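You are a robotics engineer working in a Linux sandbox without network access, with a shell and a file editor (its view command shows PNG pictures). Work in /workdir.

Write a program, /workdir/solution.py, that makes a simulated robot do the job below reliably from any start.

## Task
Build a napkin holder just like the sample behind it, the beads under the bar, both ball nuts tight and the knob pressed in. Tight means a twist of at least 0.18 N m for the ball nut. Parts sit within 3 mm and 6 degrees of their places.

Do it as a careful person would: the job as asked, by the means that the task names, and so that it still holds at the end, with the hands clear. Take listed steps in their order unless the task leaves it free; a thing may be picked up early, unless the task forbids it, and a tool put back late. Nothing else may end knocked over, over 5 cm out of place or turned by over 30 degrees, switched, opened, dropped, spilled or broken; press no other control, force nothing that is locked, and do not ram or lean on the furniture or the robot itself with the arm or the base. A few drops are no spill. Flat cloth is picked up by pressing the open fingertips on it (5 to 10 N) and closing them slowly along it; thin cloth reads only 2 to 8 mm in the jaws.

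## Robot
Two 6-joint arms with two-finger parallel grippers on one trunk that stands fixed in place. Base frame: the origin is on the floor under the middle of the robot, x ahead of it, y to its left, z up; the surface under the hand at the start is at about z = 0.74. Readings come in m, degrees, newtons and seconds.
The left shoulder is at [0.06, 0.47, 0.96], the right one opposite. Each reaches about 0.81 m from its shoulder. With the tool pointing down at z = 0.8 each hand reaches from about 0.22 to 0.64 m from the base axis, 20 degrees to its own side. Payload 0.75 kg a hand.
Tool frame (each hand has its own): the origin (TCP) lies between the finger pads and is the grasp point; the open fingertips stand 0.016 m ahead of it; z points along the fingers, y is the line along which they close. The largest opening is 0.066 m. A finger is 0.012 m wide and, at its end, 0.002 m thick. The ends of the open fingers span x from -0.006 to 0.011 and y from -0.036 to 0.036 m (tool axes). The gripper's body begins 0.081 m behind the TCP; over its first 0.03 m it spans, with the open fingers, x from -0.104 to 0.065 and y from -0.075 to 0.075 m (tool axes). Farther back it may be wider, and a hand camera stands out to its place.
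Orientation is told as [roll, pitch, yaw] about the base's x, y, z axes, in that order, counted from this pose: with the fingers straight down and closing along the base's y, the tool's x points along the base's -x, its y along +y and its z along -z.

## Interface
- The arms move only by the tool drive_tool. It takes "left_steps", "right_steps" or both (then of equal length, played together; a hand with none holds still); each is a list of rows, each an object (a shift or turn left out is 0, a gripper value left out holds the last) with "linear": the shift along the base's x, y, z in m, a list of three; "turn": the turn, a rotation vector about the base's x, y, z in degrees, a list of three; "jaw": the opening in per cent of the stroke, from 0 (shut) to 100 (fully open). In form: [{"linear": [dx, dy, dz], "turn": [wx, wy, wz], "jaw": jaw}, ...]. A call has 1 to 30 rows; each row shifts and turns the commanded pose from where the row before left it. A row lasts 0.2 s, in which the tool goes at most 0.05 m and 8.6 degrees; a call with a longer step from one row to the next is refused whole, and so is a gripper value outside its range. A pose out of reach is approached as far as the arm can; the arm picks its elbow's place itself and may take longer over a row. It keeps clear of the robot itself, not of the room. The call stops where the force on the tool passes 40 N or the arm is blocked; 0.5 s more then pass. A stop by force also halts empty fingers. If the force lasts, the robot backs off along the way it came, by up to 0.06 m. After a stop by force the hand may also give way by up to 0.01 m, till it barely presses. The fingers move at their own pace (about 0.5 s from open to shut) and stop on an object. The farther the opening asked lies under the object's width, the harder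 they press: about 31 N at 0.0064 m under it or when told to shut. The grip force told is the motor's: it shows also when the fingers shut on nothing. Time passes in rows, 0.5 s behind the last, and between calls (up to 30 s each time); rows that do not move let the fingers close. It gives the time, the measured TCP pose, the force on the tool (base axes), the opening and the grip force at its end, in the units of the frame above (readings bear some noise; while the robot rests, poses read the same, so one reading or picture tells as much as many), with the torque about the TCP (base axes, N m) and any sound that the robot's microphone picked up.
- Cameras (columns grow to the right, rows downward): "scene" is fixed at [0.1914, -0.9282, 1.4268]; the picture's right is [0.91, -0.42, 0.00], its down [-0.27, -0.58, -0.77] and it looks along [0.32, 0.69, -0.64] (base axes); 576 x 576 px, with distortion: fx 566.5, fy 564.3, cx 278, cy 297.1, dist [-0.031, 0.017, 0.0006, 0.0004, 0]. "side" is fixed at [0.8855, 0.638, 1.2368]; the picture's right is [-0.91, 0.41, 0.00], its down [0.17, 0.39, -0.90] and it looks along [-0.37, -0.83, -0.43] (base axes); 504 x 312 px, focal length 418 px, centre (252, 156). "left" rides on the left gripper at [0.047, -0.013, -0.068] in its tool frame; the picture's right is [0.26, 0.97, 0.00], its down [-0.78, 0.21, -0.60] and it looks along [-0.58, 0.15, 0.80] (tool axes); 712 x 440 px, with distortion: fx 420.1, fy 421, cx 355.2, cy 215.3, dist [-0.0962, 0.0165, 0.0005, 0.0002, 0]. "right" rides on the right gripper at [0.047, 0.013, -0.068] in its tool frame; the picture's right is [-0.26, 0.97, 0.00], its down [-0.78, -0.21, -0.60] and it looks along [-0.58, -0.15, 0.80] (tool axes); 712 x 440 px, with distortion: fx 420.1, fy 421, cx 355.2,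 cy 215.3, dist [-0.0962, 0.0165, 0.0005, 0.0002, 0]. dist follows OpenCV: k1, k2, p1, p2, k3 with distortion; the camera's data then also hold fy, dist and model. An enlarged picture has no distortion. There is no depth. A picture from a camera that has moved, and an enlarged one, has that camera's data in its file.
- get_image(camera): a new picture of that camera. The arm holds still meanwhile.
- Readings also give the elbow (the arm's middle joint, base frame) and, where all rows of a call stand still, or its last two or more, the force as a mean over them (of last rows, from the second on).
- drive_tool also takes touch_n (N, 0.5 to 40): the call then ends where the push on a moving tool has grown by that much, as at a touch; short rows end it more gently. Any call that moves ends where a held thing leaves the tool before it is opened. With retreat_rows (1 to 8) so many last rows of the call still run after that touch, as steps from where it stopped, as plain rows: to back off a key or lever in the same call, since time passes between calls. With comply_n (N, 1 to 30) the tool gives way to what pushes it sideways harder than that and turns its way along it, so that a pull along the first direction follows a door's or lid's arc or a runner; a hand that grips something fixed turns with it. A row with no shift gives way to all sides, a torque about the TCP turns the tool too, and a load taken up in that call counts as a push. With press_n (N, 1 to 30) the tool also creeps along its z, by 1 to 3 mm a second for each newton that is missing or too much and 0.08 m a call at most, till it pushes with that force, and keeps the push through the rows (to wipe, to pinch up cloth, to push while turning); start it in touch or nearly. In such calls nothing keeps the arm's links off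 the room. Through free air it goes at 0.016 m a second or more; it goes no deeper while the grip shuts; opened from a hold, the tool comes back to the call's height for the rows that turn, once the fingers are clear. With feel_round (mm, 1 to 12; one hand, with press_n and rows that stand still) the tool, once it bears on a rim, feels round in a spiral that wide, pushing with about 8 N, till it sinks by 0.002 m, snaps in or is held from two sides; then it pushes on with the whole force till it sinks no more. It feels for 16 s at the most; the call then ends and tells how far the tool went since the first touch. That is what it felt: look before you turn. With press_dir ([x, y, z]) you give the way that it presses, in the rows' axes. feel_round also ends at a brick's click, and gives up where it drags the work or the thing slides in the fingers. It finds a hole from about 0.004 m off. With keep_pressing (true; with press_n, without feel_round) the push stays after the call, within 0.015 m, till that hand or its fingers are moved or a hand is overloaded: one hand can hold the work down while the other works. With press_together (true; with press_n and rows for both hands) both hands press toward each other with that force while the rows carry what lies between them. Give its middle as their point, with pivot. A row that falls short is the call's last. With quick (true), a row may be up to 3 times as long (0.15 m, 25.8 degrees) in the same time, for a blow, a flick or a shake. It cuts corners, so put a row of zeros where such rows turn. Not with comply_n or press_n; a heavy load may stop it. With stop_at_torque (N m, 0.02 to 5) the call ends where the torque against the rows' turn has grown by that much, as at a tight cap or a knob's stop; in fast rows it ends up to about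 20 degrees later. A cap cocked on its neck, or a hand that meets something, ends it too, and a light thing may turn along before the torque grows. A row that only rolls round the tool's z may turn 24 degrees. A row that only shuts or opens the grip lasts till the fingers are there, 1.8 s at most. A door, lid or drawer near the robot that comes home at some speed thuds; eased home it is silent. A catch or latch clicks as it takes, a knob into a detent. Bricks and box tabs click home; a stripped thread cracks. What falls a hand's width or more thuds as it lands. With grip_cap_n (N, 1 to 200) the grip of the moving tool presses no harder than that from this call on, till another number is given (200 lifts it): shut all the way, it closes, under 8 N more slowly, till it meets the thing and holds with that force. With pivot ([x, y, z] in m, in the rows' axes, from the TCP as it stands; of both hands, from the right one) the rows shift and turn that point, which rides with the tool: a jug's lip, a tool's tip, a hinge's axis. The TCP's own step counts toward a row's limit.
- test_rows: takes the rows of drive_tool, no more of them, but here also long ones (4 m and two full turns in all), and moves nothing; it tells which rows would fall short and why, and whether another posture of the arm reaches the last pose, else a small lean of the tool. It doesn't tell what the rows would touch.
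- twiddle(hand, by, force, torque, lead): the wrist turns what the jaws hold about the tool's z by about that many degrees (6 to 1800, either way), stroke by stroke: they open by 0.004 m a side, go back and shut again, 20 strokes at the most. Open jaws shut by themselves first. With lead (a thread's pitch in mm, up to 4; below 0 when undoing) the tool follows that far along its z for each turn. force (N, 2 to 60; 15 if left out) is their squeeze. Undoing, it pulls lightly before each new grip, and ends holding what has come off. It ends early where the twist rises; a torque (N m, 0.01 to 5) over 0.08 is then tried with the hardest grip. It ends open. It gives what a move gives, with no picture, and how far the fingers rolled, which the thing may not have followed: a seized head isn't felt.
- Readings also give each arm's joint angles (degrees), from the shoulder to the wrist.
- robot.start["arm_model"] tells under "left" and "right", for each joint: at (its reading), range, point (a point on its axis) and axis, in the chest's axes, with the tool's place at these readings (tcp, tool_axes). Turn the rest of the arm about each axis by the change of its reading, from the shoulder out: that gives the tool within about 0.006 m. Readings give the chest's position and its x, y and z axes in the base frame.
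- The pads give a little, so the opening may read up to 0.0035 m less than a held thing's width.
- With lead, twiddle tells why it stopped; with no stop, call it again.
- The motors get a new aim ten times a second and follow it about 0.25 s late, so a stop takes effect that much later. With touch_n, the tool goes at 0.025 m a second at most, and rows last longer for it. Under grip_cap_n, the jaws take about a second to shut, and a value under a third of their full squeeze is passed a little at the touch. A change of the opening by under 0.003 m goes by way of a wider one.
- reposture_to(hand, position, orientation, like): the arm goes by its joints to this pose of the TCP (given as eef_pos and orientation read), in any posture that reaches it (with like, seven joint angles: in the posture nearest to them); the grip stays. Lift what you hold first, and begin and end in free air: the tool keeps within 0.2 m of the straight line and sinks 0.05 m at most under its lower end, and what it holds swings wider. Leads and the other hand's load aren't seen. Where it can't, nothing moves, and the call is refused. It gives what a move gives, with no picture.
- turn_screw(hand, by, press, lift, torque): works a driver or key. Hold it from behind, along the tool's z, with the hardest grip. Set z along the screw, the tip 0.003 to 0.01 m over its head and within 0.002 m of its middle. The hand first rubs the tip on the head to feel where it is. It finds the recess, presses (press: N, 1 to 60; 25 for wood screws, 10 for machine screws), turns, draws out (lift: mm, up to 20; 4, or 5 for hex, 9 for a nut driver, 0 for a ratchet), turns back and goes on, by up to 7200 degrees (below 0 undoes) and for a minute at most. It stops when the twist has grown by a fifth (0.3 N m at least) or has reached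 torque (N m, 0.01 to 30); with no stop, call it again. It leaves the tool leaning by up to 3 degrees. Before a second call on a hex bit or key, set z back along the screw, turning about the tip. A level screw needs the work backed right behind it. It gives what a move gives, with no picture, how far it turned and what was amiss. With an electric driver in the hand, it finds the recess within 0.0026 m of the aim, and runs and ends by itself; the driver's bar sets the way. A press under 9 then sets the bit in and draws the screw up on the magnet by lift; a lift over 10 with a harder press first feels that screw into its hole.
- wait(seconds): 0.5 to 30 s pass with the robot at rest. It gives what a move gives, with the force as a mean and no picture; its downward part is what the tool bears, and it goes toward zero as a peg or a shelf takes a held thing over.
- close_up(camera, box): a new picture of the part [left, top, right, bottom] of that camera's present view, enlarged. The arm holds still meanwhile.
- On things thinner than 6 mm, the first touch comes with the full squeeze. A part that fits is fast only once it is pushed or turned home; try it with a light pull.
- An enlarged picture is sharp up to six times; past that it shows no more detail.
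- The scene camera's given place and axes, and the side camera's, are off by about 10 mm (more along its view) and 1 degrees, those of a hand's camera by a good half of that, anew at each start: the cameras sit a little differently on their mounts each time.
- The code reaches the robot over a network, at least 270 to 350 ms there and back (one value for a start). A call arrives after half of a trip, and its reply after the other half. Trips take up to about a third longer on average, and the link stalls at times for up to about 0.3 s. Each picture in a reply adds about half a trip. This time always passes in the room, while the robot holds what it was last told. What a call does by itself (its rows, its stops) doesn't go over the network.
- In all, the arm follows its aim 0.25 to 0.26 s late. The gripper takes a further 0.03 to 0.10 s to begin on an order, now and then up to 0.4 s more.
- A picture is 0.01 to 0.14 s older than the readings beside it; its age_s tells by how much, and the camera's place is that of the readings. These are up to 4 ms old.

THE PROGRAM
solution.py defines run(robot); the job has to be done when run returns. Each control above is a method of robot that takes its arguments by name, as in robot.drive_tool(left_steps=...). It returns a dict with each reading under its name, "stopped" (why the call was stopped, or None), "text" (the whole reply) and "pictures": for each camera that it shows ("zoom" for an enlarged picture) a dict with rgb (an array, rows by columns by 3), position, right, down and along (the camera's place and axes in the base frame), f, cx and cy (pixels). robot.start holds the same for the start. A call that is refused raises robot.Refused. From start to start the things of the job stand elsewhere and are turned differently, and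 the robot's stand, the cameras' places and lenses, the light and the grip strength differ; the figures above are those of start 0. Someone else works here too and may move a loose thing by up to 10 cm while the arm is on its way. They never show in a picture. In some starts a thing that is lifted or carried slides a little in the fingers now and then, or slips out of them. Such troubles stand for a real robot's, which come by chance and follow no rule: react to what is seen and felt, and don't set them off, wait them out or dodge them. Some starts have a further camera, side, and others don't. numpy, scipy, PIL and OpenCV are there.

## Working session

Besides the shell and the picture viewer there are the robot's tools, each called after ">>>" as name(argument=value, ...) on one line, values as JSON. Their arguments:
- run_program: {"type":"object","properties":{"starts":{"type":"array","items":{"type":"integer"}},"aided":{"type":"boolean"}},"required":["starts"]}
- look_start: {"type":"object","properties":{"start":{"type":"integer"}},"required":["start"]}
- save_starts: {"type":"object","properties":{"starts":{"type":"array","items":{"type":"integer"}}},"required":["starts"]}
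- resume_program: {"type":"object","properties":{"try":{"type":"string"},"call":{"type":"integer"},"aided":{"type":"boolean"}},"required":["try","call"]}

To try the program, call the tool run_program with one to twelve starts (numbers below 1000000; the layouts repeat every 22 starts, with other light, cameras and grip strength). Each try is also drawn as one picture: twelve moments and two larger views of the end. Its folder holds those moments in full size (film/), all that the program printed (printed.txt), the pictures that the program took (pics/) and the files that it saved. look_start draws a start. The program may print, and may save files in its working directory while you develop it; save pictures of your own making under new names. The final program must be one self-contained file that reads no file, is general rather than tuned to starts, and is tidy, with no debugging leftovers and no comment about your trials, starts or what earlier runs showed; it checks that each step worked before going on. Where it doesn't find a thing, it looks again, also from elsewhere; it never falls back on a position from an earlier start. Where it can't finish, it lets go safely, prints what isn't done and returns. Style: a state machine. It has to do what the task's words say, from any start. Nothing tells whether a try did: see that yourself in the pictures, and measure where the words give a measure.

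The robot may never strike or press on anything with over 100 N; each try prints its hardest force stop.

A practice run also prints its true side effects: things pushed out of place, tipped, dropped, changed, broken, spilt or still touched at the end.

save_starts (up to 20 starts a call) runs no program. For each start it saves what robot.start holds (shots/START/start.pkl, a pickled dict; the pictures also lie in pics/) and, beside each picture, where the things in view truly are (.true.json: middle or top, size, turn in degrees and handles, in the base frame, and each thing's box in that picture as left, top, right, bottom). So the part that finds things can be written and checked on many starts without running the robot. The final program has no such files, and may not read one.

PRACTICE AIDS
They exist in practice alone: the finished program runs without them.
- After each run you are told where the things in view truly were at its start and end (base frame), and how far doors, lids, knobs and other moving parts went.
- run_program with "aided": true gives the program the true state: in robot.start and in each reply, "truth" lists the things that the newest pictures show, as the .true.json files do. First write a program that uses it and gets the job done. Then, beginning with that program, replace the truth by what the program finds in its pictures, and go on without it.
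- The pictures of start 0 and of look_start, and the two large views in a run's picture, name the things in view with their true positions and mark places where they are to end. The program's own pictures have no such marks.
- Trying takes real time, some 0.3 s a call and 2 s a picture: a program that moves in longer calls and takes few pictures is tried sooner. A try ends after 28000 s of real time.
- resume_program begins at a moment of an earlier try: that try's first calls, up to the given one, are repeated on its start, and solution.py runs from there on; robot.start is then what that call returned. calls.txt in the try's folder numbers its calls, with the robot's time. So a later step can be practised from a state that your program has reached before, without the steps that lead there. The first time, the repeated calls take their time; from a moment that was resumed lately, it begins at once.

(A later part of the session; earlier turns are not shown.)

View /workdir/view/c.png

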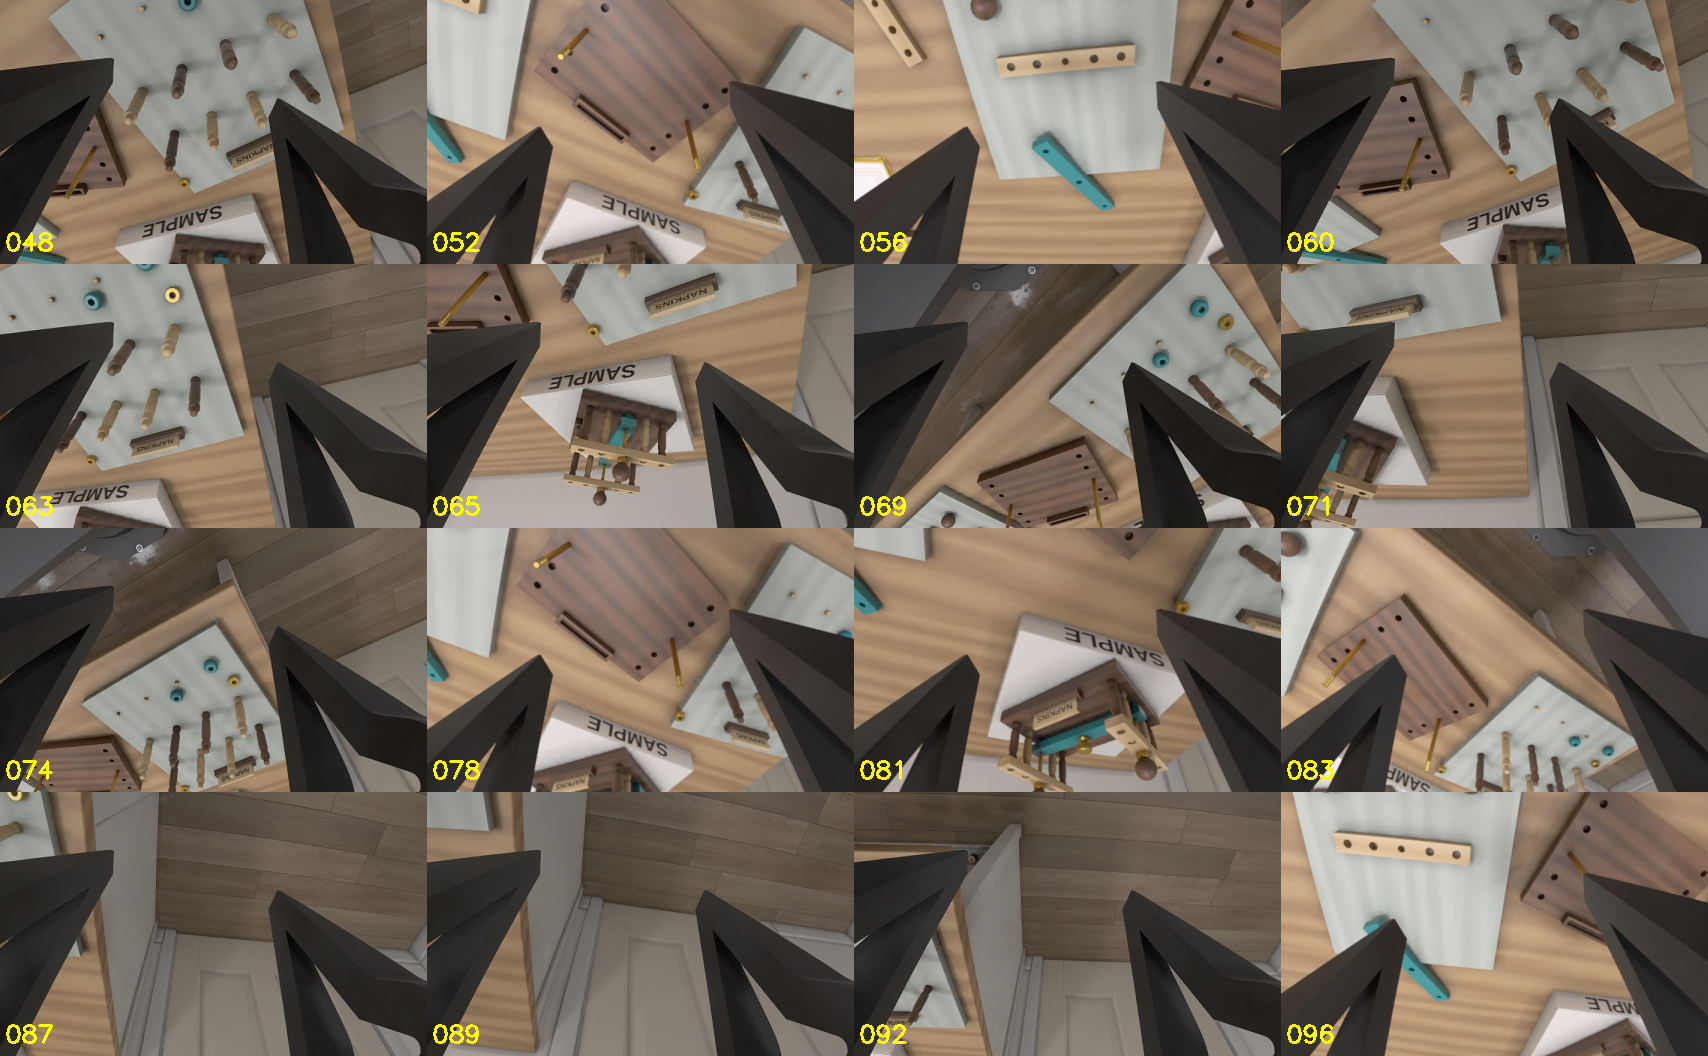

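```bash
cd /workdir; ls -t exp | head -8; for f in $(ls -t exp | head -3); do echo "== $f"; cat exp/$f; done; cat tools/build.sh; sed -n 60,153p src/dev_log.py; ls -ld --time-style=full-iso runs/032* | awk '{print $7,$9}'; ls runs/030_start6614/snap* | tail -12
```

```text
catch.py
short.py
k1.py
n3.py
n2.py
n1.py
empty.py
d4.py
== catch.py

_enter = Hands.enter
_C = {"n": 0}


def enter(self, arm, seat, placed):
    _enter(self, arm, seat, placed)
    if seat.kind is RAIL and _C["n"] < 1 and start_number() % 2 == 0:
        _C["n"] += 1
        a = start_number() * 0.7
        weights = vec(1, 1, 1, 0.03, 0.03, 0.1)
        wrist = np.linalg.lstsq(arm.kinematics.jacobian(arm.q)[:, 3:] * weights[:, None], np.r_[3 * MM * heading(a), 0, 0, 0] * weights, rcond=None)[0]
        arm.send([difference(arm.kinematics.forward(arm.aim + np.r_[0, 0, 0, wrist]), arm.kinematics.forward(arm.aim))], rest=1)
        log("OFFSET", (arm.held.T - seat.T)[:3, 3] * 1e3, arm.force)
Hands.enter = enter
== short.py


def _stop(self):
    log("MISSING", [p.kind.name for p in self.world.missing])
    return None
Job.choose = _stop
== k1.py


def choose(job):
    w, hands, planner = job.world, job.hands, job.planner
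    knob = next(p for p in w.parts if p.kind is KNOB)
    log("knob", knob.T[:3, 3], knob.T[2, :3])
    arm = hands.nearest(knob.T[:3, 3])
    def zoom(view, point, half):
        u, v = view.project(point).ravel()
        job.robot.close_up(camera=arm.hand, box=[int(u - half), int(v - half * 0.62), int(u + half), int(v + half * 0.62)])
    for turn in (0, 60):
        view = hands.view(arm, knob.T[:3, 3], 0.26, turn, 50)
        job.eyes.refind(view, knob, 0.03)
        zoom(view, knob.T[:3, 3] + UP * 0.01, 60)
    relief = Relief(w.things(knob))
    for grasps in (KNOB.grasps[-1:], KNOB.grasps[-2:], KNOB.grasps):
        moves = [m for a in job.arms for m in planner.takes(a, knob, relief, grasps).values()]
        if moves:
            break
    move = cheapest(moves)
    arm = move.arm
    log("grasp", KNOB.grasps.index(move.grasp))
    hands.pick(move)
    hands.rise(arm, 0.06)
    view = job.eyes.look(arm)
    job.eyes.check_hold(view, arm)
    zoom(view, knob.T[:3, 3] + UP * 0.008, 150)
    return None
Job.choose = choose
#!/bin/bash
# build.sh [dev file]: without an argument, the final program
cd /workdir
if [ -z "$1" ]; then cat src/[a-z]_*.py | grep -v "#dbg$" > solution.py; else cat src/[a-z]_*.py src/dev_log.py "$@" > solution.py; fi
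python3 -c "import ast;ast.parse(open('/workdir/solution.py').read())"


def note_view(eyes, arm, view):
    if _LOG["robot"]:
        _LOG["robot"].note("view", (arm.hand, view.T, arm.T, arm.width, [(f.name, f.T) for f in eyes.world.fixtures],
                                    [(p.kind.name, p.T) for p in eyes.world.parts if p.local is not None]))


def note_part(part):
    if _LOG["robot"] and part.local is not None:
        _LOG["robot"].note("part", (part.kind.name, part.T))


def record(robot):
    _LOG["file"] = open("out.txt", "w")
    _LOG["robot"] = Recorder(robot)
    return _LOG["robot"]


def log_reply(arm, reply):
    extra = {k: v for k, v in reply.items() if k not in ("text", "pictures", "truth", "stopped", "time", "stops so far") and not k.startswith(("left", "right", "chest"))}
    if reply["stopped"] or extra:
        log("  !", arm.hand, reply["stopped"], extra, arm.force, "w %.1f" % (arm.width * 1e3))


def note_state(job, state):
    log("STATE", state.__name__, "t=%.0f cpu=%.0f" % (_LOG.get("t", 0), _time.process_time()))
    w = job.world
    if not w.parts:
        return
    every = w.stores + _LOG.setdefault("seats", w.seats)
    def grasp(p):
        return p.grasp and next((i for i, g in enumerate(p.kind.grasps) if g is p.grasp), None)
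    snap = dict(state=state.__name__, belief=(job.belief.mean, job.belief.covariance, job.belief.slots), outline=w.outline,
                scene=job.eyes.told_scene, casts=job.eyes.casts,
                arms=[{k: v for k, v in vars(a).items() if k in ("aim", "planned", "axis", "q", "width", "told_mount", "kinematics_state")} | {"kin": vars(a.kinematics)} for a in job.arms],
                parts=[(p.local, every.index(p.seat) if p.seat else None, job.arms.index(p.arm) if p.arm else None, grasp(p)) for p in w.parts],
                done=[s.done for s in every], seat=every.index(job.seat) if job.seat else None, arm=job.arms.index(job.arm) if job.arm else None)
    _pickle.dump(snap, open("snap_%04d_%s.pkl" % (_LOG["robot"].count, state.__name__), "wb"))


def load_state(job, path):
    snap = _pickle.load(open(path, "rb"))
    w = job.world
    job.belief.mean, job.belief.covariance, job.belief.slots = snap["belief"]
    w.lay_out([DARK_SPINDLE, PALE_SPINDLE, PALE_SPINDLE, DARK_SPINDLE] * 2)
    w.outline = snap["outline"]
    job.eyes.casts = snap.get("casts", job.eyes.casts)
    every = w.stores + _LOG.setdefault("seats", w.seats)
    for a, d in zip(job.arms, snap["arms"]):
        vars(a.kinematics).update(d.pop("kin"))
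        vars(a).update(d)
    for p, (local, seat, arm, g) in zip(w.parts, snap["parts"]):
        p.local, p.seat, p.arm = local, None if seat is None else every[seat], None if arm is None else job.arms[arm]
        p.grasp = None if g is None else p.kind.grasps[g]
        if p.seat:
            p.seat.part = p
        if p.arm:
            p.arm.held = p
    for s, d in zip(every, snap["done"]):
        s.done = d
    job.seat = None if snap["seat"] is None else every[snap["seat"]]
    job.arm = None if snap["arm"] is None else job.arms[snap["arm"]]
    return getattr(job, snap["state"])


def start_number():
    return int(_os.getcwd().split("start")[-1].split("_")[0])


def dev_start(job):
    if RESUME:
        return load_state(job, "/workdir/runs/%s/snap_%04d_%s.pkl" % RESUME)
    return job.survey


def truth(*names):
    t = _LOG["reply"].get("truth") or []
    t = t.get("things", []) if isinstance(t, dict) else t
    return [{k: v for k, v in x.items() if k not in ("size", "box", "foot_top_z")} for x in t if any(n in x["name"] for n in names)]


def said(reply):
    return [l for l in reply["text"].split("\n") if not l.startswith(("left_", "right_", "chest", "time")) and "joints allow" not in l]


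def dev_offset(part):
    return np.zeros(3)


def run(robot):
    robot = record(robot)
    job = Job(robot)
    job.run(dev_start(job))
10:19:07.428322802 runs/032_start11002
10:26:56.480337304 runs/032_start11010
10:39:18.304360240 runs/032_start8800
10:35:58.852354074 runs/032_start8805
10:27:43.176338748 runs/032_start8807
10:38:58.352359624 runs/032_start8808
10:38:35.288358910 runs/032_start8812
10:26:48.272337050 runs/032_start8814
10:24:34.504332914 runs/032_start8816
10:26:15.876336049 runs/032_start8818
10:26:01.464335603 runs/032_start8820
10:26:55.392337270 runs/032_start8821
runs/030_start6614/snap_0899_choose.pkl
runs/030_start6614/snap_0899_pick.pkl
runs/030_start6614/snap_0908_carry.pkl
runs/030_start6614/snap_0922_screw.pkl
runs/030_start6614/snap_0990_tighten.pkl
runs/030_start6614/snap_1003_check.pkl
runs/030_start6614/snap_1005_choose.pkl
runs/030_start6614/snap_1005_pick.pkl
runs/030_start6614/snap_1014_carry.pkl
runs/030_start6614/snap_1027_check.pkl
runs/030_start6614/snap_1029_choose.pkl
runs/030_start6614/snap_1029_leave.pkl
```

```bash
cd /workdir; cat src/e_arm.py
```

```text
# ---------------------------------------------------------------- arms

DEAD_BAND = vec(0.27, 0.65, 0.6, 0.1, 0.2, 0.3) * DEG       # how far a joint's command must lead before it follows
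RUN_UP = vec(0.9, 1.9, 2.0, 0.5, 0.9, 1.6) * DEG           # a swing of the command that surely crosses that band
GIVE = vec(0, 0.13, 0.2, 0.7, 0.6, 0) * DEG                # how far a joint sags for each N m
EASY_LOW = vec(-100, -60, 32, -115, 15, -167) * DEG
EASY_HIGH = vec(100, 63, 150, 115, 118, 167) * DEG
SWAY = np.interp(np.arange(15), (0, 3, 9, 13, 14), (0, 1, -1, 0.3, 0))
STROKE = 0.066
BEAM = vec(0.183, 0.864)                                    # the front and the top of the beam that carries the shoulders
HAND_BALLS = mm((4, -41, -9, 13), (4, 41, -9, 13), (-41, 0, -149, 45), (28, 0, -115, 23))


def clear_of_beam(T):
    """How far the hand is from the robot's beam, at a pose or a stack of them."""
    centres = T[..., ::2, :3] @ HAND_BALLS[:, :3].T + T[..., ::2, 3:]
    return (np.linalg.norm(np.maximum(centres - BEAM[:, None], 0), axis=-2) - HAND_BALLS[:, 3]).min(-1)


class Trouble(Exception):
    """Something is not as it should be; the job has to get its bearings again."""


class Arm:
    """One arm with its gripper and camera. Poses are true ones; joint angles are as the motors read them."""

    def __init__(self, robot, belief, hand):
        self.robot, self.belief, self.hand = robot, belief, hand
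        start = robot.start
        self.kinematics = Kinematics(start["arm_model"][hand], start["chest position"])
        self.shoulder = self.kinematics.shoulder
        self.told_mount = inv(tool_reading(start, hand)) @ camera_pose(start["pictures"][hand])
        self.names = [hand + " offsets", hand + " stand", hand + " mount"]
        belief.reset(self.names[0], np.zeros(6), vec(1.2, 0.7, 0.7, 2.5, 2.5, 2.5) * DEG)
        belief.reset(self.names[1], np.zeros(6), np.r_[0.008, 0.005, 0.003, vec(0.4, 0.4, 0.01) * DEG])
        belief.reset(self.names[2], np.zeros(6), np.r_[0.005, 0.005, 0.007, vec(0.5, 0.5, 0.5) * DEG])
        self.held, self.snapped = None, False
        self.idling = [0.06, 0.06]      # torques that the last joint has needed to turn freely, in N m
        self.read(start)
        self.aim = self.q - self.sag(self.q)
        self.planned = self.q
        self.axis = -UP      # the commanded direction of the fingers

    # what the readings mean

    def read(self, reply):
        told = self.kinematics.from_reading(reply[self.hand + "_joint angles"])
        self.q = self.agreed(told, tool_reading(reply, self.hand), 0.4)
        self.width = reply[self.hand + "_gripper_width"]
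        self.squeeze = reply[self.hand + "_finger_force"]  #dbg
        self.force = np.array(reply[self.hand + "_force"], float)
        self.moment = np.array(reply[self.hand + "_moment"], float)

    def agreed(self, q, told_pose, share):
        """Joint angles between q and those of a told pose of the tool."""
        J = self.kinematics.jacobian(q) * vec(1, 1, 1, 0.25, 0.25, 0.25)[:, None]
        miss = difference(told_pose, self.kinematics.forward(q)) * vec(1, 1, 1, 0.25, 0.25, 0.25)
        return q + share * np.linalg.solve(J.T @ J + 1e-4 * np.eye(6), J.T @ miss)

    def sag(self, q):
        T, points, axes = self.kinematics.chain(q)
        torque = np.zeros(6)
        for centre, mass, last in (((points[1] + points[2]) / 2, 0.8, 2), ((points[2] + points[3]) / 2, 0.9, 3),
                                   (0.6 * points[3] + 0.4 * T[:3, 3], 0.9, 6)):
            arm = centre - points[:last]
            torque[:last] += 9.8 * mass * (arm[:, 0] * axes[:last, 1] - arm[:, 1] * axes[:last, 0])
        return GIVE * torque

    def stand(self, error):
        R = rot(error[3:])
        return pose(self.shoulder + error[:3] - R @ self.shoulder, R)

    def tool_at(self, q):
        return self.stand(self.belief[self.names[1]]) @ self.kinematics.forward(q + self.belief[self.names[0]])

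    def camera_function(self, q):
        return lambda offsets, stand, mount: (self.stand(stand) @ self.kinematics.forward(q + offsets)
                                              @ nudged(self.told_mount, mount))

    @property
    def T(self):
        return self.tool_at(self.q)

    @property
    def mount(self):
        return nudged(self.told_mount, self.belief[self.names[2]])

    def solve(self, T):
        """The joint readings that put the tool at T, a pose or a stack of them."""
        return self.kinematics.inverse(inv(self.stand(self.belief[self.names[1]])) @ T) - self.belief[self.names[0]]

    def joints_for(self, T, slack=0.0):
        """The joint readings for a pose, or None if it is out of easy reach."""
        q = self.solve(T)
        return q if (q > EASY_LOW - slack).all() and (q < EASY_HIGH + slack).all() and clear_of_beam(T) > 0.003 else None

    def strain(self, T, slack=0.0):
        """How awkward each pose of a stack is; infinite where it is out of easy reach by more than the slack."""
        q = self.solve(T)
        room = np.nan_to_num(np.minimum(q - EASY_LOW, EASY_HIGH - q), nan=-1.0)
        room = np.concatenate([room, 15 * (clear_of_beam(T)[..., None] - 0.012)], -1)
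        cost = (np.maximum(1 - room / (18 * DEG), 0) ** 2).sum(-1) + np.nan_to_num(0.2 * q[..., 3] ** 2 + 0.03 * q[..., 5] ** 2)
        return np.where((room > -slack).all(-1), cost + 5 * (room < 0).any(-1), np.inf)

    def outlook(self, T, points):
        """For each pose of a stack, the share of the points that the camera has in view over the fingers."""
        cameras = T @ self.mount
        seen = (points - cameras[:, None, :3, 3]) @ cameras[:, :3, :3]
        x, y = (seen[..., i] / np.maximum(seen[..., 2], 1e-3) for i in (0, 1))
        return ((np.abs(x) < 0.8) & (y > -0.5) & (y < -0.2)).mean(1)

    # motion

    def play(self, rows, jaw=None, rest=0, **options):
        """Drive these rows, then stand still for rest rows; a held part that is gone is struck from the world."""
        rows = rows + [{} for _ in range(rest if rows else max(rest, 1))]
        if jaw is not None:
            rows[0] = {**rows[0], "jaw": float(np.clip(jaw / STROKE * 100, 0, 100))}
        for first in range(0, len(rows), 30):
            reply = self.robot.drive_tool(**{self.hand + "_steps": rows[first:first + 30]}, **options)
            self.read(reply)
            self.snapped |= "snap" in reply["text"]
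            if "out of reach" in reply["text"]:
                reply = {**reply, "stopped": reply["stopped"] or f"the {self.hand} hand cannot get there"}
            log_reply(self, reply)  #dbg
            if reply["stopped"]:
                self.lose_aim()
                break
        part = self.held
        if part and self.width < 0.002:
            part.lose()
            raise Trouble(f"the {part.kind.name} slipped out of the fingers")
        return reply

    def send(self, steps, jaw=None, rest=0, **options):
        """Nudge the commanded pose by these steps, a row or more for each."""
        rows, command = [], self.kinematics.forward(self.aim)
        for step in steps:
            pieces = math.ceil(max(norm(step[:3]) / 0.049, norm(step[3:]) / (8.5 * DEG), 1e-6))
            rows += [{"linear": (step[:3] / pieces).tolist(), "turn": (step[3:] / pieces / DEG).tolist()}] * pieces
            command, self.axis = nudged(command, step), rot(step[3:]) @ self.axis
        aim = self.kinematics.inverse(command)
        self.aim = self.aim if np.isnan(aim).any() else aim
        return self.play(rows, jaw, rest, **options)

    def lose_aim(self):
        """After the robot has changed its command by itself, tell it from how hard the tool is pushed."""
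        self.planned = self.q
        self.aim = self.q - self.sag(self.q) - GIVE * 1.4 * (self.kinematics.jacobian(self.q)[:3].T @ self.force)
        self.axis = self.kinematics.forward(self.aim)[:3, 2]

    def roll(self, angle, rate, **options):
        """Turn the last joint alone by the angle, at most by rate in each row."""
        count = max(math.ceil(abs(angle) / rate), 1)
        self.aim, self.planned = (q + vec(0, 0, 0, 0, 0, angle) for q in (self.aim, self.planned))
        return self.play([{"turn": (self.axis * angle / count / DEG).tolist()}] * count, **options)

    def bear(self, force, **options):
        """Move the command so that the tool, if it is blocked, presses down the harder by that force, and not sideways."""
        change = GIVE * (self.kinematics.jacobian(self.q)[:3].T @ (-UP * force))
        commands = [self.kinematics.forward(self.aim + change * share) for share in np.linspace(0, 1, 2 + int(abs(force) / 8))]
        return self.send([difference(b, a) for a, b in zip(commands, commands[1:])], **options)

    def sway(self, nudge, depth):
        """Sink by that depth, nudging the tool to and fro by the joints of the wrist, which follow their command closely."""
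        J, weights = self.kinematics.jacobian(self.q), vec(1, 1, 1, 0.03, 0.03, 0.1)
        wrist = np.r_[0, 0, 0, np.linalg.lstsq(J[:, 3:] * weights[:, None], nudge * weights, rcond=None)[0]]
        change = np.linalg.solve(J, np.r_[-UP * depth, 0, 0, 0])
        aims = self.aim + np.outer(SWAY, wrist) + np.outer(np.linspace(0, 1, len(SWAY)), change)
        commands, self.planned = [self.kinematics.forward(aim) for aim in aims], self.planned + change
        return self.send([difference(b, a) for a, b in zip(commands, commands[1:])])

    def relax(self, depth):
        """Have the command lead by the arm's sag alone, so that the tool will creep no farther than that depth."""
        goal = shifted(self.kinematics.forward(self.q - self.sag(self.q)), -UP * depth)
        self.planned = self.q
        return self.send([difference(goal, self.kinematics.forward(self.aim))])

    def drive(self, path, jaw=None, rest=0, run_up=None, **options):
        """Follow a joint path through free air, the command leading by the joints' sag and friction.

        With run_up, each joint comes to its last angle from the side that those signs give."""
        q = self.planned
        lag = np.clip(self.aim - q + self.sag(q), -DEAD_BAND, DEAD_BAND)
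        aims = [self.aim]
        for target in path:
            lag = np.clip(lag + 12 * np.where(np.abs(target - q) > 0.02 * DEG, target - q, 0), -DEAD_BAND, DEAD_BAND)
            q = target
            aims.append(q - self.sag(q) + lag)
        if run_up is not None:
            lag = run_up * DEAD_BAND
            aims[-1:] = [q - self.sag(q) + lag - run_up * RUN_UP * share for share in (1, 1, 0.6, 0.25, 0)]
        commands = [self.kinematics.forward(aim) for aim in aims]
        reply = self.send([difference(b, a) for a, b in zip(commands, commands[1:])], jaw, rest, **options)
        if reply["stopped"]:
            raise Trouble(reply["stopped"])
        self.planned, self.aim = self.q, self.q - self.sag(self.q) + lag

    def slide(self, shifts, jaw=None, rest=0, turn=np.zeros(3), **options):
        """Shift the command, a row for each shift; the first row also makes the turn."""
        true = self.kinematics.jacobian(self.q + self.belief[self.names[0]])
        told = self.kinematics.jacobian(self.q)
        rates = rot(self.belief[self.names[1]][3:]) @ (true @ np.linalg.inv(told))[:3, :3]
        steps = [np.r_[np.linalg.solve(rates, shift), 0, 0, 0] for shift in shifts]
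        steps[0][3:] = turn
        planned = self.kinematics.inverse(nudged(self.kinematics.forward(self.planned), sum(steps)))
        self.planned = self.planned if np.isnan(planned).any() else planned
        return self.send(steps, jaw, rest, **options)

    def straight(self, start, end, step=0.02, slack=4 * DEG):
        """The joint path of a straight move, or None where it leaves the arm's reach."""
        d = difference(end, start)
        n = math.ceil(max(norm(d[:3]) / step, norm(d[3:]) / (7 * DEG), 1e-6))
        path = [self.joints_for(nudged(start, d * (i + 1) / n), slack) for i in range(n)]
        return None if any(q is None for q in path) else path

    def swing(self, start, end, step=0.04):
        """The joint path of a move by the joints, eased at its end."""
        samples = [self.kinematics.forward(start + (end - start) * s) for s in np.linspace(0, 1, 7)]
        rates = np.array([difference(a, b) for a, b in zip(samples, samples[1:])]) * 6
        n = math.ceil(max(np.linalg.norm(rates[:, :3], axis=1).max() / step,
                          np.linalg.norm(rates[:, 3:], axis=1).max() / (7.6 * DEG), np.abs(end - start).max() / (12 * DEG), 1e-6))
        shares = np.r_[np.arange(1, n) / n, 1 - 0.3 / n, 1] if n > 1 else [1.0]
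        return [start + (end - start) * s for s in shares]

    def sides(self, q, direction):
        """The way in which each joint turns as the tool goes on in that direction."""
        rates = np.linalg.solve(self.kinematics.jacobian(q), np.r_[direction, 0, 0, 0])
        return np.where(rates > -0.3, 1.0, -1.0)

    def settle(self, T, point, within, span=0.0):
        """Bring a point of the tool so near over where the pose T has it, ready to go down; span weighs the tool's turn.

        The joints stick and slip, so the tool comes in afresh, always from the same side, until it happens to stop right."""
        place = apply(T, point)
        side = unit(np.cross(UP, place - self.shoulder))
        for attempt in range(8):
            miss, turn = place - apply(self.T, point), difference(T, self.T)[3:]
            if norm(np.r_[miss[:2], 0.15 * miss[2], span * turn * vec(0.3, 0.3, 1)]) < within * (1 + 0.08 * attempt):
                break
            share, turn = (1.0, 0.75, 0.55)[min(attempt, 2)], turn * (norm(turn) > 0.3 * DEG)
            miss = place - apply(nudged(self.T, np.r_[0, 0, 0, turn]), point)
            shifts = [0.018 * UP, miss * share - 0.007 * side, np.zeros(3), 0.007 * side - 0.006 * UP] + [-0.004 * UP] * 3
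            stop = self.slide(shifts, rest=1, turn=turn * share)["stopped"]
            if stop or self.force[2] > 14:
                raise Trouble(stop or f"the {self.hand} hand ran into something")
            self.planned = self.q
        log("  settle", attempt, miss * 1e3, difference(T, self.T)[3:] / DEG)  #dbg
```

```bash
cd /workdir; ls -d runs/0*start* | awk -F'start' '{n=$2+0; if (n%22==14 || n%22==2) print $0, n%22}' | tr '\n' ';'; echo; grep -nE "LOOSEN|DRAG|dragged|PULLS|TROUBLE|NO ROUTE|collar" runs/030_start6614/out.txt | cut -c1-190 | head -70
```

```text
runs/013_start2 2;runs/014_start14 14;runs/026_start14 14;runs/026_start2 2;runs/027_start2202 2;runs/028_start2202 2;runs/028_start2214 14;runs/029_start4402 2;runs/030_start6614 14;runs/031_start8802 2;runs/032_start11002 2;runs/032_start8814 14;
50:[36] search collar (0.89, array([265.87,   7.41, 744.05]), array([-0.,  0.,  1.]))
51:[36] search collar (0.74, array([574.27,  45.67, 747.98]), array([ 0.,  1., -0.]))
52:[36] search collar (0.74, array([574.27,  45.67, 747.98]), array([ 0.,  1., -0.]))
55:[36] PULLS [0, 0] [-10.99 -13.55   0.     0.     0.     4.82]
65:[47] LOOSEN collar [0.57 0.05 0.75] [ 0.  1. -0.] None
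68:[47] LOOSEN collar [0.57 0.05 0.75] [ 0.  1. -0.] None
71:[47] LOOSEN collar [0.57 0.05 0.75] [ 0.  1. -0.] None
545:[511] MOVE collar right 0.0/0.5 True [0.27 0.01 0.74] [ 0.41 -0.04  0.84]
549:[513] refind collar 0.91 0.92/108 [-3.45  0.42 -0.16  0.24 -0.44 -0.02]
557:[522] hold collar [(0.88, 75)] [ 0.13  0.03  1.16 -0.04  0.46  0.  ]
559:[524] hold collar [(0.88, 76)] [-0.11 -0.04  0.29  0.03  0.14 -0.  ]
567:[535] inspect collar 0.83 0.83/111 [ 0.05  0.21 -1.73  0.21  0.2  -0.  ]
568:[535] CHECK collar -1.7
570:[535] NO ROUTE collar
572:[535] PULLS [0, 0, 1, 1, 1, 1, 1, 1, 1, 1] [-89.34  58.61   0.     0.     0.   -18.  ]
581:[546] NO ROUTE collar
583:[546] PULLS [1, 1, 1, 1, 1, 1, 1, 1, 1] [-80.11  53.21   0.     0.     0.   -27.52]
592:[557] NO ROUTE collar
594:[557] PULLS [1, 1, 1, 1, 0, 0] [-41.18  33.25   0.     0.     0.    -5.82]
603:[567] NO ROUTE collar
605:[567] PULLS [0, 0, 0, 1, 1, 0, 0, 0, 1, 1, 0, 0, 1, 1, 1, 1] [ 10.59  10.29   0.     0.     0.   -55.87]
614:[578] NO ROUTE collar
616:[578] PULLS [0, 0, 0, 1, 1, 1, 1, 0, 0, 0, 1, 1, 1, 1, 1, 1] [-15.37  30.93   0.     0.     0.   -55.11]
625:[590] NO ROUTE collar
627:[590] PULLS [0, 0, 0, 1, 1, 1, 1, 0, 0, 1, 1, 1, 1, 1, 1, 1] [-31.76  44.28   0.     0.     0.   -56.52]
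636:[602] NO ROUTE collar
638:[602] PULLS [0, 0, 1, 1, 1, 1, 1, 1, 1, 1, 1, 1, 1, 1, 1] [-43.6   62.09   0.     0.     0.   -42.74]
647:[613] NO ROUTE collar
649:[613] PULLS [1, 1, 1, 1, 1, 1, 1, 1, 1, 1] [-46.58  72.     0.     0.     0.   -33.35]
658:[624] NO ROUTE collar
660:[624] PULLS [1, 1, 1, 1, 1] [ -5.06  43.57   0.     0.     0.   -16.83]
669:[635] NO ROUTE collar
671:[635] PULLS [0] [10.2   5.41  0.    0.    0.    3.17]
680:[646] NO ROUTE collar
682:[646] PULLS [0] [-3.59 10.12  0.    0.    0.    3.4 ]
691:[658] NO ROUTE collar
693:[658] PULLS [0, 0] [-6.96  5.54  0.    0.    0.    1.68]
702:[669] NO ROUTE collar
704:[669] PULLS [1, 1] [-4.12  2.52  0.    0.    0.   -0.6 ]
713:[681] NO ROUTE collar
715:[681] LOOSEN collar [0.57 0.05 0.75] [ 0.  1. -0.] None
716:[681] DRAG left 0.8/4.5 [27.  0.  0.]
720:[684] refind collar 0.28 0.37/79 [ 0.75  2.89 -0.09 -0.03 -0.43 -1.56]
722:[684] TROUBLE a collar is not where it was
729:[699] search collar (0.64, array([ 346.71, -410.27,  763.96]), array([-0.,  1.,  0.]))
730:[699] search collar (0.64, array([ 346.71, -410.27,  763.96]), array([-0.,  1.,  0.]))
732:[699] MOVE collar right 11.5/15.0 True [ 0.35 -0.41  0.76] [ 0.28 -0.03  0.84]
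736:[702] refind collar 0.51 0.52/53 [ 0.66  1.97 -0.04 -0.56 -0.96 -0.56]
739:[702] MOVE collar right 5.7/13.0 False [ 0.35 -0.41  0.76] [ 0.38 -0.18  0.75]
745:[708] refind collar 0.35 0.36/58 [ 1.79 -1.89  0.06  0.06  0.12  0.28]
747:[708] TROUBLE a collar is not where it was
754:[723] search collar (0.35, array([ 346.76, -414.78,  759.89]), array([ 0., -0.,  1.]))
755:[723] search collar (0.35, array([ 346.76, -414.78,  759.89]), array([ 0., -0.,  1.]))
760:[725] inspect collar 0.00 0.00/0 [0. 0. 0. 0. 0. 0.]
761:[725] search collar (0.39, array([ 352.04, -418.39,  760.16]), array([ 0., -0.,  1.]))
762:[725] search collar (0.39, array([ 352.04, -418.39,  760.16]), array([ 0., -0.,  1.]))
766:[728] inspect collar 0.00 0.00/0 [0. 0. 0. 0. 0. 0.]
767:[728] search collar (0.84, array([567.33,  50.3 , 748.19]), array([-0.,  1.,  0.]))
769:[728] NO ROUTE collar
771:[728] LOOSEN collar [0.57 0.05 0.75] [-0.  1.  0.] None
772:[728] DRAG left 0.7/19.0 [27.  0.  0.]
777:[732] refind collar 0.74 0.75/35 [ 0.1  -1.14  0.05 -0.13 -0.48  1.42]
782:[736] dragged [ 33.11  -0.75 -12.65  -0.12   0.13   0.  ] [27.  0.  0.] [-6.8  5.1  2. ]
785:[740] refind collar 0.35 0.44/73 [-9.44 -1.13 -0.23 -0.61  0.12 -0.  ]
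788:[740] NO ROUTE collar
790:[740] LOOSEN collar [0.57 0.04 0.75] [ 0.  1. -0.] None
791:[740] DRAG left 0.8/5.0 [27.  0.  0.]
794:[742] refind collar 0.81 0.81/63 [-0.2   0.04 -0.28 -0.    0.07  0.4 ]
797:[751] dragged [ 34.69   2.08 -15.12  -0.27  -0.13   0.12] [27.  0.  0.] [-6.9  4.2  1.9]
800:[755] refind collar 0.02 0.08/66 [-2.05 -1.42 -0.03  0.05  0.06 -0.  ]
```

```bash
cd /workdir; grep -nE "LOOSEN|DRAG|dragged|PULLS|TROUBLE|NO ROUTE|collar" runs/029_start4402/out.txt | cut -c1-190 | head -60
```

```text
50:[36] search collar (0.93, array([604.53,   5.76, 760.01]), array([-0.,  0.,  1.]))
51:[36] search collar (0.91, array([407.16, 209.37, 760.04]), array([-0.,  0.,  1.]))
93:[56] PULLS [1, 1, 1] [-25.4  -10.96   0.     0.     0.     8.33]
104:[69] LOOSEN collar [0.6  0.01 0.76] [-0.  0.  1.] None
107:[69] LOOSEN collar [0.6  0.01 0.76] [-0.  0.  1.] None
110:[69] LOOSEN collar [0.6  0.01 0.76] [-0.  0.  1.] None
622:[586] TROUBLE a rail is not where it was
769:[679] MOVE collar left 1.1/2.0 True [0.41 0.21 0.76] [ 0.45 -0.08  0.84]
774:[683] refind collar 0.86 0.88/109 [-3.65  1.43 -0.43  0.6  -0.49 -0.04]
782:[692] hold collar [(0.97, 75)] [ 0.6   0.22  0.53 -0.06 -0.59  0.04]
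784:[694] hold collar [(0.97, 77)] [ 0.09  0.03 -0.06 -0.15  0.23  0.09]
792:[712] inspect collar 0.87 0.88/109 [ 0.33  0.26 -0.74 -0.53 -0.34 -0.02]
793:[712] CHECK collar -0.7
795:[712] NO ROUTE collar
797:[712] LOOSEN collar [0.6  0.01 0.76] [-0.  0.  1.] None
798:[712] DRAG left 1.7/13.5 [-18.   0.   0.]
803:[717] refind collar 0.88 0.90/75 [-3.44  0.34 -0.19 -1.12  0.06 -0.  ]
807:[725] dragged [-12.41   4.2   -0.45  -0.66  -1.47   0.33] [-18.   0.   0.] [ 4.5 -2.8  3.9]
810:[728] refind collar 0.85 0.93/62 [-8.74 -2.19 -0.33 -0.94 -0.07 -0.01]
812:[728] MOVE collar left 3.3/8.9 False [0.58 0.01 0.76] [0.35 0.02 0.76]
816:[730] refind collar 0.92 0.92/113 [ 0.59 -0.7  -0.38  0.61  0.19 -0.04]
824:[736] hold collar [(0.95, 82)] [-0.77  0.38  0.01  0.1  -0.   -0.05]
828:[741] MOVE collar right 0.1/0.7 True [0.35 0.02 0.76] [ 0.43 -0.24  0.84]
833:[745] refind collar 0.84 0.84/107 [ 0.11  1.75 -0.32 -0.1  -0.15 -0.02]
841:[755] hold collar [(0.92, 72)] [ 0.35  0.02  0.54 -0.02  0.48  0.01]
843:[757] hold collar [(0.87, 72)] [-0.25 -0.07  0.37  0.18 -0.25 -0.06]
850:[764] inspect collar 0.76 0.76/104 [-0.05  0.4  -0.08  0.05 -0.7   0.  ]
851:[764] CHECK collar -0.1
```

```bash
cd /workdir; sed -n '62,74p;713,728p;767,850p' runs/030_start6614/out.txt | cut -c1-170; ls runs/030_start6614/snap_0{68,72,73,74,75}*
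```

```text
[47] base [2.   0.35 0.   0.   0.   0.79]
[47] STATE choose t=94 cpu=14
[47] STATE loosen t=94 cpu=14
[47] LOOSEN collar [0.57 0.05 0.75] [ 0.  1. -0.] None
[47] STATE choose t=94 cpu=14
[47] STATE loosen t=94 cpu=14
[47] LOOSEN collar [0.57 0.05 0.75] [ 0.  1. -0.] None
[47] STATE choose t=94 cpu=15
[47] STATE loosen t=94 cpu=15
[47] LOOSEN collar [0.57 0.05 0.75] [ 0.  1. -0.] None
[47] STATE choose t=94 cpu=15
[47] MOVE bead left 0.4/1.2 True [0.32 0.18 0.76] [ 0.41 -0.04  0.77]
[47] STATE pick t=94 cpu=15
[681] NO ROUTE collar
[681] STATE loosen t=1307 cpu=48
[681] LOOSEN collar [0.57 0.05 0.75] [ 0.  1. -0.] None
[681] DRAG left 0.8/4.5 [27.  0.  0.]
[681] go right [ 0.26 -0.57  1.05] room 115 1 1
[682] go left [0.54 0.08 0.81] room 37 1 1
[684] look left
[684] refind collar 0.28 0.37/79 [ 0.75  2.89 -0.09 -0.03 -0.43 -1.56]
[684]   other 0.44 0.30 0.30/62 [ -1.45  -3.02  -4.22 -70.58 -67.54 -68.07]
[684] TROUBLE a collar is not where it was
[684] STATE recover t=1319 cpu=49
[684] STATE take_stock t=1319 cpu=49
[684] go left [0.26 0.57 1.05] room 39 1 1
[699] confirm base 0.80/740 [ 0.32  0.35 -4.24  0.33  0.3  -0.1 ]
[699] confirm rack 0.92/328 [ 0.26 -0.34 -2.85 -0.14  0.2   0.  ]
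[699] confirm tray 1.00/245 [ 0.18  0.67 -0.66 -0.09  0.04  0.09]
[728] search collar (0.84, array([567.33,  50.3 , 748.19]), array([-0.,  1.,  0.]))
[728] STATE choose t=1384 cpu=55
[728] NO ROUTE collar
[728] STATE loosen t=1384 cpu=56
[728] LOOSEN collar [0.57 0.05 0.75] [-0.  1.  0.] None
[728] DRAG left 0.7/19.0 [27.  0.  0.]
[728] go left [0.55 0.09 0.81] room 37 1 1
[730] look left
[730] go left [0.48 0.1  0.94] room 29 1 1
[732] look left base 0.90/276/1 rack 0.99/254/0
[732] refind collar 0.74 0.75/35 [ 0.1  -1.14  0.05 -0.13 -0.48  1.42]
[732]   other 0.68 0.72 0.72/38 [ 0.48 -1.26 -0.12  0.01  0.01  5.85]
[732] go left [0.54 0.09 0.81] room 27 1 1
[734]   settle 0 [-0.06 -0.44 -0.89] [0.04 0.12 0.03]
[735] down [-1.28  2.84 -2.65  0.35  0.26  0.32] [-2.1  1.4  2.1]
[736] dragged [ 33.11  -0.75 -12.65  -0.12   0.13   0.  ] [27.  0.  0.] [-6.8  5.1  2. ]
[737] go left [0.5  0.09 0.93] room 23 2 1
[740] look left base 0.97/90/0 rack 1.00/125/0
[740] refind collar 0.35 0.44/73 [-9.44 -1.13 -0.23 -0.61  0.12 -0.  ]
[740]   other 0.77 0.85 0.85/65 [-13.16  -4.06   4.09  71.56  65.75  65.67]
[740] STATE choose t=1410 cpu=57
[740] NO ROUTE collar
[740] STATE loosen t=1410 cpu=57
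[740] LOOSEN collar [0.57 0.04 0.75] [ 0.  1. -0.] None
[740] DRAG left 0.8/5.0 [27.  0.  0.]
[740] go left [0.54 0.08 0.81] room 37 1 1
[742] look left
[742] refind collar 0.81 0.81/63 [-0.2   0.04 -0.28 -0.    0.07  0.4 ]
[749]   settle 6 [-0.84  0.28 -0.56] [ 0.13  0.15 -0.01]
[750] down [ 0.14  0.96  0.02 -0.03  0.03  0.21] [-4.3  3.5  2.7]
[751] dragged [ 34.69   2.08 -15.12  -0.27  -0.13   0.12] [27.  0.  0.] [-6.9  4.2  1.9]
[752] go left [0.51 0.09 0.93] room 21 2 1
[755] look left rack 1.00/78/0
[755] refind collar 0.02 0.08/66 [-2.05 -1.42 -0.03  0.05  0.06 -0.  ]
[755]   other 0.79 0.93 0.93/68 [-20.69  -2.1    4.04  70.73  67.02  67.  ]
[755] STATE choose t=1443 cpu=57
[755] NO ROUTE collar
[755] STATE loosen t=1443 cpu=58
[755] LOOSEN collar [0.57 0.04 0.75] [ 0.  1. -0.] None
[755] DRAG left 0.8/5.0 [27.  0.  0.]
[755] go left [0.54 0.08 0.81] room 37 1 1
[757] look left
[757] refind collar 0.76 0.76/68 [-0.52  0.25 -0.28  0.02  0.73 -0.47]
[757]   other 0.59 0.67 0.70/70 [-1.41  0.78  0.29  0.   -0.03 -7.08]
[763]   settle 5 [ 0.41 -0.31  0.24] [-0.18 -0.08 -0.19]
[764] down [-0.88  1.29 -1.07  0.34  0.21  0.22] [-4.8  2.8  3.1]
[765] dragged [ 34.18  -0.49 -10.94   0.26  -0.13  -0.19] [27.  0.  0.] [-7.1  4.9  2.1]
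[766] go left [0.52 0.11 0.93] room 25 2 1
[769] look left base 0.92/180/0
[769] refind collar 0.32 0.36/61 [-4.81 -3.95 -0.03 -0.19 -0.91 -0.  ]
[769]   other 0.67 0.76 0.76/66 [-7.95 -7.4   3.94 70.12 68.05 68.  ]
[769] STATE choose t=1474 cpu=59
[769] NO ROUTE collar
[769] STATE loosen t=1474 cpu=59
[769] LOOSEN collar [0.59 0.04 0.75] [ 0.  1. -0.] None
[769] DRAG left 0.8/12.3 [-25.37  -9.23   0.  ]
[769] go left [0.56 0.07 0.81] room 37 1 1
[771] look left
[771] refind collar 0.89 0.89/101 [ 0.27 -0.44 -0.32 -0.05 -0.99 -0.73]
[776]   settle 4 [-0.67 -0.64  0.22] [-0.14 -0.12 -0.01]
[777] down [0.38 0.96 0.72 0.11 0.11 0.08] [-4.7  4.   2.9]
[778] dragged [-19.51  -8.16  -6.18  -0.94  -1.22   1.05] [-25.37  -9.23   0.  ] [10.  -6.   0.7]
[779] go left [0.49 0.08 0.93] room 16 2 1
[782] look left base 0.97/156/2 rack 1.00/102/3
[782] refind collar 0.94 0.95/68 [-3.97 -0.78 -0.09  0.06  0.49 -0.  ]
[782] STATE choose t=1502 cpu=59
[782] MOVE collar left 8.3/9.1 True [0.58 0.03 0.74] [ 0.28 -0.03  0.84]
[782] STATE pick t=1502 cpu=59
[782] go left [0.55 0.06 0.79] room 32 1 2
[784] look left
[784] refind collar 0.87 0.88/92 [ 1.86 -1.36  0.39  0.48 -0.1  -0.01]
[784] STATE choose t=1505 cpu=59
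[784] NO ROUTE collar
[784] STATE loosen t=1505 cpu=60
[784] LOOSEN collar [0.58 0.03 0.74] [-0.01  0.01  1.  ] None
[784] DRAG left 0.8/11.1 [ 18.75 106.36   0.  ]
[784] go left [0.56 0.07 0.8 ] room 19 1 1
[786] look left
[786] refind collar 0.84 0.85/87 [-2.13  1.57 -0.49 -0.75  0.7   0.02]
[789]   settle 2 [-0.7  -0.35  1.48] [-0.09 -0.38 -0.11]
[790] down [-0.26  1.21  0.05  0.15  0.45  0.1 ] [-5.7  3.3  3.2]
[791] dragged [13.41 87.32 -8.31 -1.3  -1.2  -1.64] [ 18.75 106.36   0.  ] [ 4.  -7.4  6.3]
[792] go left [0.5  0.16 0.93] room 37 2 1
[795] look left base 0.92/83/2 rack 0.99/262/4
runs/030_start6614/snap_0681_choose.pkl
runs/030_start6614/snap_0681_loosen.pkl
runs/030_start6614/snap_0684_recover.pkl
runs/030_start6614/snap_0684_take_stock.pkl
runs/030_start6614/snap_0723_choose.pkl
runs/030_start6614/snap_0723_search.pkl
runs/030_start6614/snap_0728_choose.pkl
runs/030_start6614/snap_0728_loosen.pkl
runs/030_start6614/snap_0740_choose.pkl
runs/030_start6614/snap_0740_loosen.pkl
runs/030_start6614/snap_0755_choose.pkl
runs/030_start6614/snap_0755_loosen.pklls: cannot access 'runs/030_start6614/snap_073*': No such file or directory
```

```bash
cd /workdir; sed -n '100,112p;795,812p' runs/029_start4402/out.txt | cut -c1-170; for r in 028_start2214 026_start14 028_start2202 ; do echo == $r; grep -nE "LOOSEN|DRAG|dragged|TROUBLE|refind collar|search collar" runs/$r/out.txt | cut -c1-150 | head -24; done
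```

```text
[69] look right base 0.92/510/2 rack 0.79/184/3
[69] base [ 2.97 -0.16  0.    0.    0.    1.49]
[69] STATE choose t=171 cpu=46
[69] STATE loosen t=171 cpu=46
[69] LOOSEN collar [0.6  0.01 0.76] [-0.  0.  1.] None
[69] STATE choose t=171 cpu=46
[69] STATE loosen t=171 cpu=46
[69] LOOSEN collar [0.6  0.01 0.76] [-0.  0.  1.] None
[69] STATE choose t=171 cpu=46
[69] STATE loosen t=171 cpu=47
[69] LOOSEN collar [0.6  0.01 0.76] [-0.  0.  1.] None
[69] STATE choose t=171 cpu=47
[69] MOVE bead left 1.2/3.0 True [0.39 0.13 0.76] [ 0.46 -0.08  0.77]
[712] NO ROUTE collar
[712] STATE loosen t=1538 cpu=145
[712] LOOSEN collar [0.6  0.01 0.76] [-0.  0.  1.] None
[712] DRAG left 1.7/13.5 [-18.   0.   0.]
[712] go left [0.58 0.02 0.82] room 26 2 4
[715] look left
[715] go left [0.5  0.07 0.93] room 48 1 1
[717] look left base 0.92/245/2 rack 0.92/259/0
[717] refind collar 0.88 0.90/75 [-3.44  0.34 -0.19 -1.12  0.06 -0.  ]
[717] go left [0.59 0.02 0.82] room 48 1 1
[723]   settle 4 [-0.72  0.15 -2.06] [ 0.24  0.23 -0.13]
[724] down [-0.88  1.88 -2.17  0.1  -0.07  0.13] [-2.9  3.5  3.6]
[725] dragged [-12.41   4.2   -0.45  -0.66  -1.47   0.33] [-18.   0.   0.] [ 4.5 -2.8  3.9]
[726] go left [0.48 0.08 0.93] room 21 1 1
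[728] look left base 0.90/238/0 rack 0.86/264/1
[728] refind collar 0.85 0.93/62 [-8.74 -2.19 -0.33 -0.94 -0.07 -0.01]
[728] STATE choose t=1572 cpu=146
[728] MOVE collar left 3.3/8.9 False [0.58 0.01 0.76] [0.35 0.02 0.76]
== 028_start2214
49:[36] search collar (1.0, array([261.87,   9.87, 743.98]), array([-0.,  0.,  1.]))
50:[36] search collar (0.58, array([571.43,  48.68, 747.99]), array([0., 1., 0.]))
63:[47] LOOSEN collar [0.57 0.05 0.75] [0. 1. 0.] None
67:[51] refind collar 0.86 0.87/36 [-2.46  0.55 -0.02  0.    0.03  1.14]
70:[51] LOOSEN collar [0.57 0.05 0.75] [-0.  1. -0.] None
73:[53] refind collar 0.84 0.85/37 [-0.02 -0.06 -0.02  0.08  0.64  1.36]
105:[79] TROUBLE a bead is not where it was
522:[513] refind collar 0.89 0.90/112 [-2.03 -0.22 -0.01  0.11 -1.27 -0.02]
550:[539] LOOSEN collar [0.57 0.05 0.75] [ 0.    1.   -0.01] None
551:[539] DRAG left 0.8/9.7 [25.37 -9.23  0.  ]
555:[542] refind collar 0.64 0.64/37 [ 0.4  -0.25  0.08 -0.05 -0.47 -0.01]
559:[547] dragged [26.37 -9.59 -9.84  0.06 -0.03 -0.09] [25.37 -9.23  0.  ] [-5.7  5.9  1.4]
561:[549] refind collar 0.17 0.25/76 [-4.21 -0.11 -0.7   0.13  3.92 -0.01]
563:[549] TROUBLE a collar is not where it was
570:[562] search collar (0.73, array([567.64,  49.63, 747.72]), array([-0.,  1.,  0.]))
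574:[562] LOOSEN collar [0.57 0.05 0.75] [-0.  1.  0.] None
575:[562] DRAG left 0.6/9.6 [25.37  9.23  0.  ]
578:[564] refind collar 0.71 0.72/36 [ 0.95  0.26  0.01  0.01  0.15 -0.66]
582:[570] dragged [25.24  8.   -9.4  -0.22  0.15  0.22] [25.37  9.23  0.  ] [-5.2  4.   2.2]
584:[572] refind collar 0.03 0.11/100 [-1.69  0.71 -0.14 -0.52 -0.13 -0.01]
586:[572] TROUBLE a collar is not where it was
593:[585] search collar (0.67, array([567.76,  48.57, 748.  ]), array([ 0.,  1., -0.]))
597:[585] LOOSEN collar [0.57 0.05 0.75] [ 0.  1. -0.] None
598:[585] DRAG left 0.7/8.2 [25.37  9.23  0.  ]
== 026_start14
52:[37] search collar (0.96, array([261.86,  11.42, 744.01]), array([-0.,  0.,  1.]))
53:[37] search collar (0.63, array([570.54,  50.27, 747.97]), array([0., 1., 0.]))
66:[48] LOOSEN collar [0.57 0.05 0.75] [0. 1. 0.] None
69:[48] LOOSEN collar [0.57 0.05 0.75] [0. 1. 0.] None
489:[477] TROUBLE the base is not where it was
540:[525] refind collar 0.90 0.90/110 [ 0.4  -1.91  0.01  0.51 -0.63  0.03]
564:[553] LOOSEN collar [0.57 0.05 0.75] [0. 1. 0.] None
565:[553] DRAG left 0.7/9.4 [27.  0.  0.]
569:[556] refind collar 0.79 0.82/42 [ 1.43 -2.79  0.2   0.02  0.25 -0.07]
573:[563] dragged [ 28.     0.59 -14.92  -0.28   0.26  -0.13] [27.  0.  0.] [-7.2  4.2  3.8]
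576:[567] refind collar 0.08 0.15/64 [-0.32  1.94 -0.04 -0.06  0.38 -0.  ]
578:[567] TROUBLE a collar is not where it was
585:[582] search collar (0.65, array([572.11,  45.73, 748.04]), array([0., 1., 0.]))
589:[582] LOOSEN collar [0.57 0.05 0.75] [0. 1. 0.] None
590:[582] DRAG left 0.7/10.6 [25.37  9.23  0.  ]
593:[584] refind collar 0.73 0.75/43 [ 0.43  1.56 -0.07 -0.02 -0.2  -0.38]
597:[593] dragged [ 25.12   9.31 -14.27  -0.36   0.36   0.43] [25.37  9.23  0.  ] [-6.9  3.5  2.5]
600:[597] refind collar 0.07 0.16/64 [ 0.26  2.04 -0.02 -0.21  0.37  0.  ]
605:[597] LOOSEN collar [0.57 0.05 0.75] [ 0.  1. -0.] None
606:[597] DRAG left 0.7/8.4 [25.37  9.23  0.  ]
609:[599] refind collar 0.73 0.75/39 [-0.19 -0.16 -0.03 -0.01 -0.06 -0.74]
613:[605] dragged [ 27.55   8.52 -14.41  -0.57   0.52   0.68] [25.37  9.23  0.  ] [-7.2  3.3  2.6]
616:[609] refind collar 0.06 0.20/71 [-1.84  4.   -0.1  -0.37  0.22  0.  ]
621:[609] LOOSEN collar [0.57 0.05 0.75] [0. 1. 0.] None
== 028_start2202
49:[37] search collar (1.0, array([407.07, 209.83, 759.99]), array([-0.,  0.,  1.]))
50:[37] search collar (1.0, array([604.08,   5.69, 759.99]), array([0., 0., 1.]))
127:[90] LOOSEN collar [0.6  0.01 0.76] [0. 0. 1.] None
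130:[90] LOOSEN collar [0.6  0.01 0.76] [0. 0. 1.] None
582:[541] TROUBLE the fingers did not close on the rail
667:[621] refind collar 0.85 0.88/112 [-4.32 -0.09 -0.58  0.31 -0.8  -0.05]
689:[641] LOOSEN collar [0.6  0.01 0.76] [0. 0. 1.] None
690:[641] DRAG left 1.7/8.6 [-18.   0.   0.]
693:[644] refind collar 0.00 0.00/0 [-2.42 -0.14 -0.22 -0.    0.17 -0.  ]
694:[644] TROUBLE a collar is not where it was
701:[658] search collar (0.45, array([599.63,   7.6 , 764.01]), array([0., 1., 0.]))
707:[660] search collar (0.88, array([615.05,   1.32, 743.9 ]), array([-0.,  0.,  1.]))
711:[660] LOOSEN collar [0.62 0.   0.74] [-0.  0.  1.] None
715:[660] LOOSEN collar [0.62 0.   0.74] [-0.  0.  1.] None
719:[660] LOOSEN collar [0.62 0.   0.74] [-0.  0.  1.] None
```

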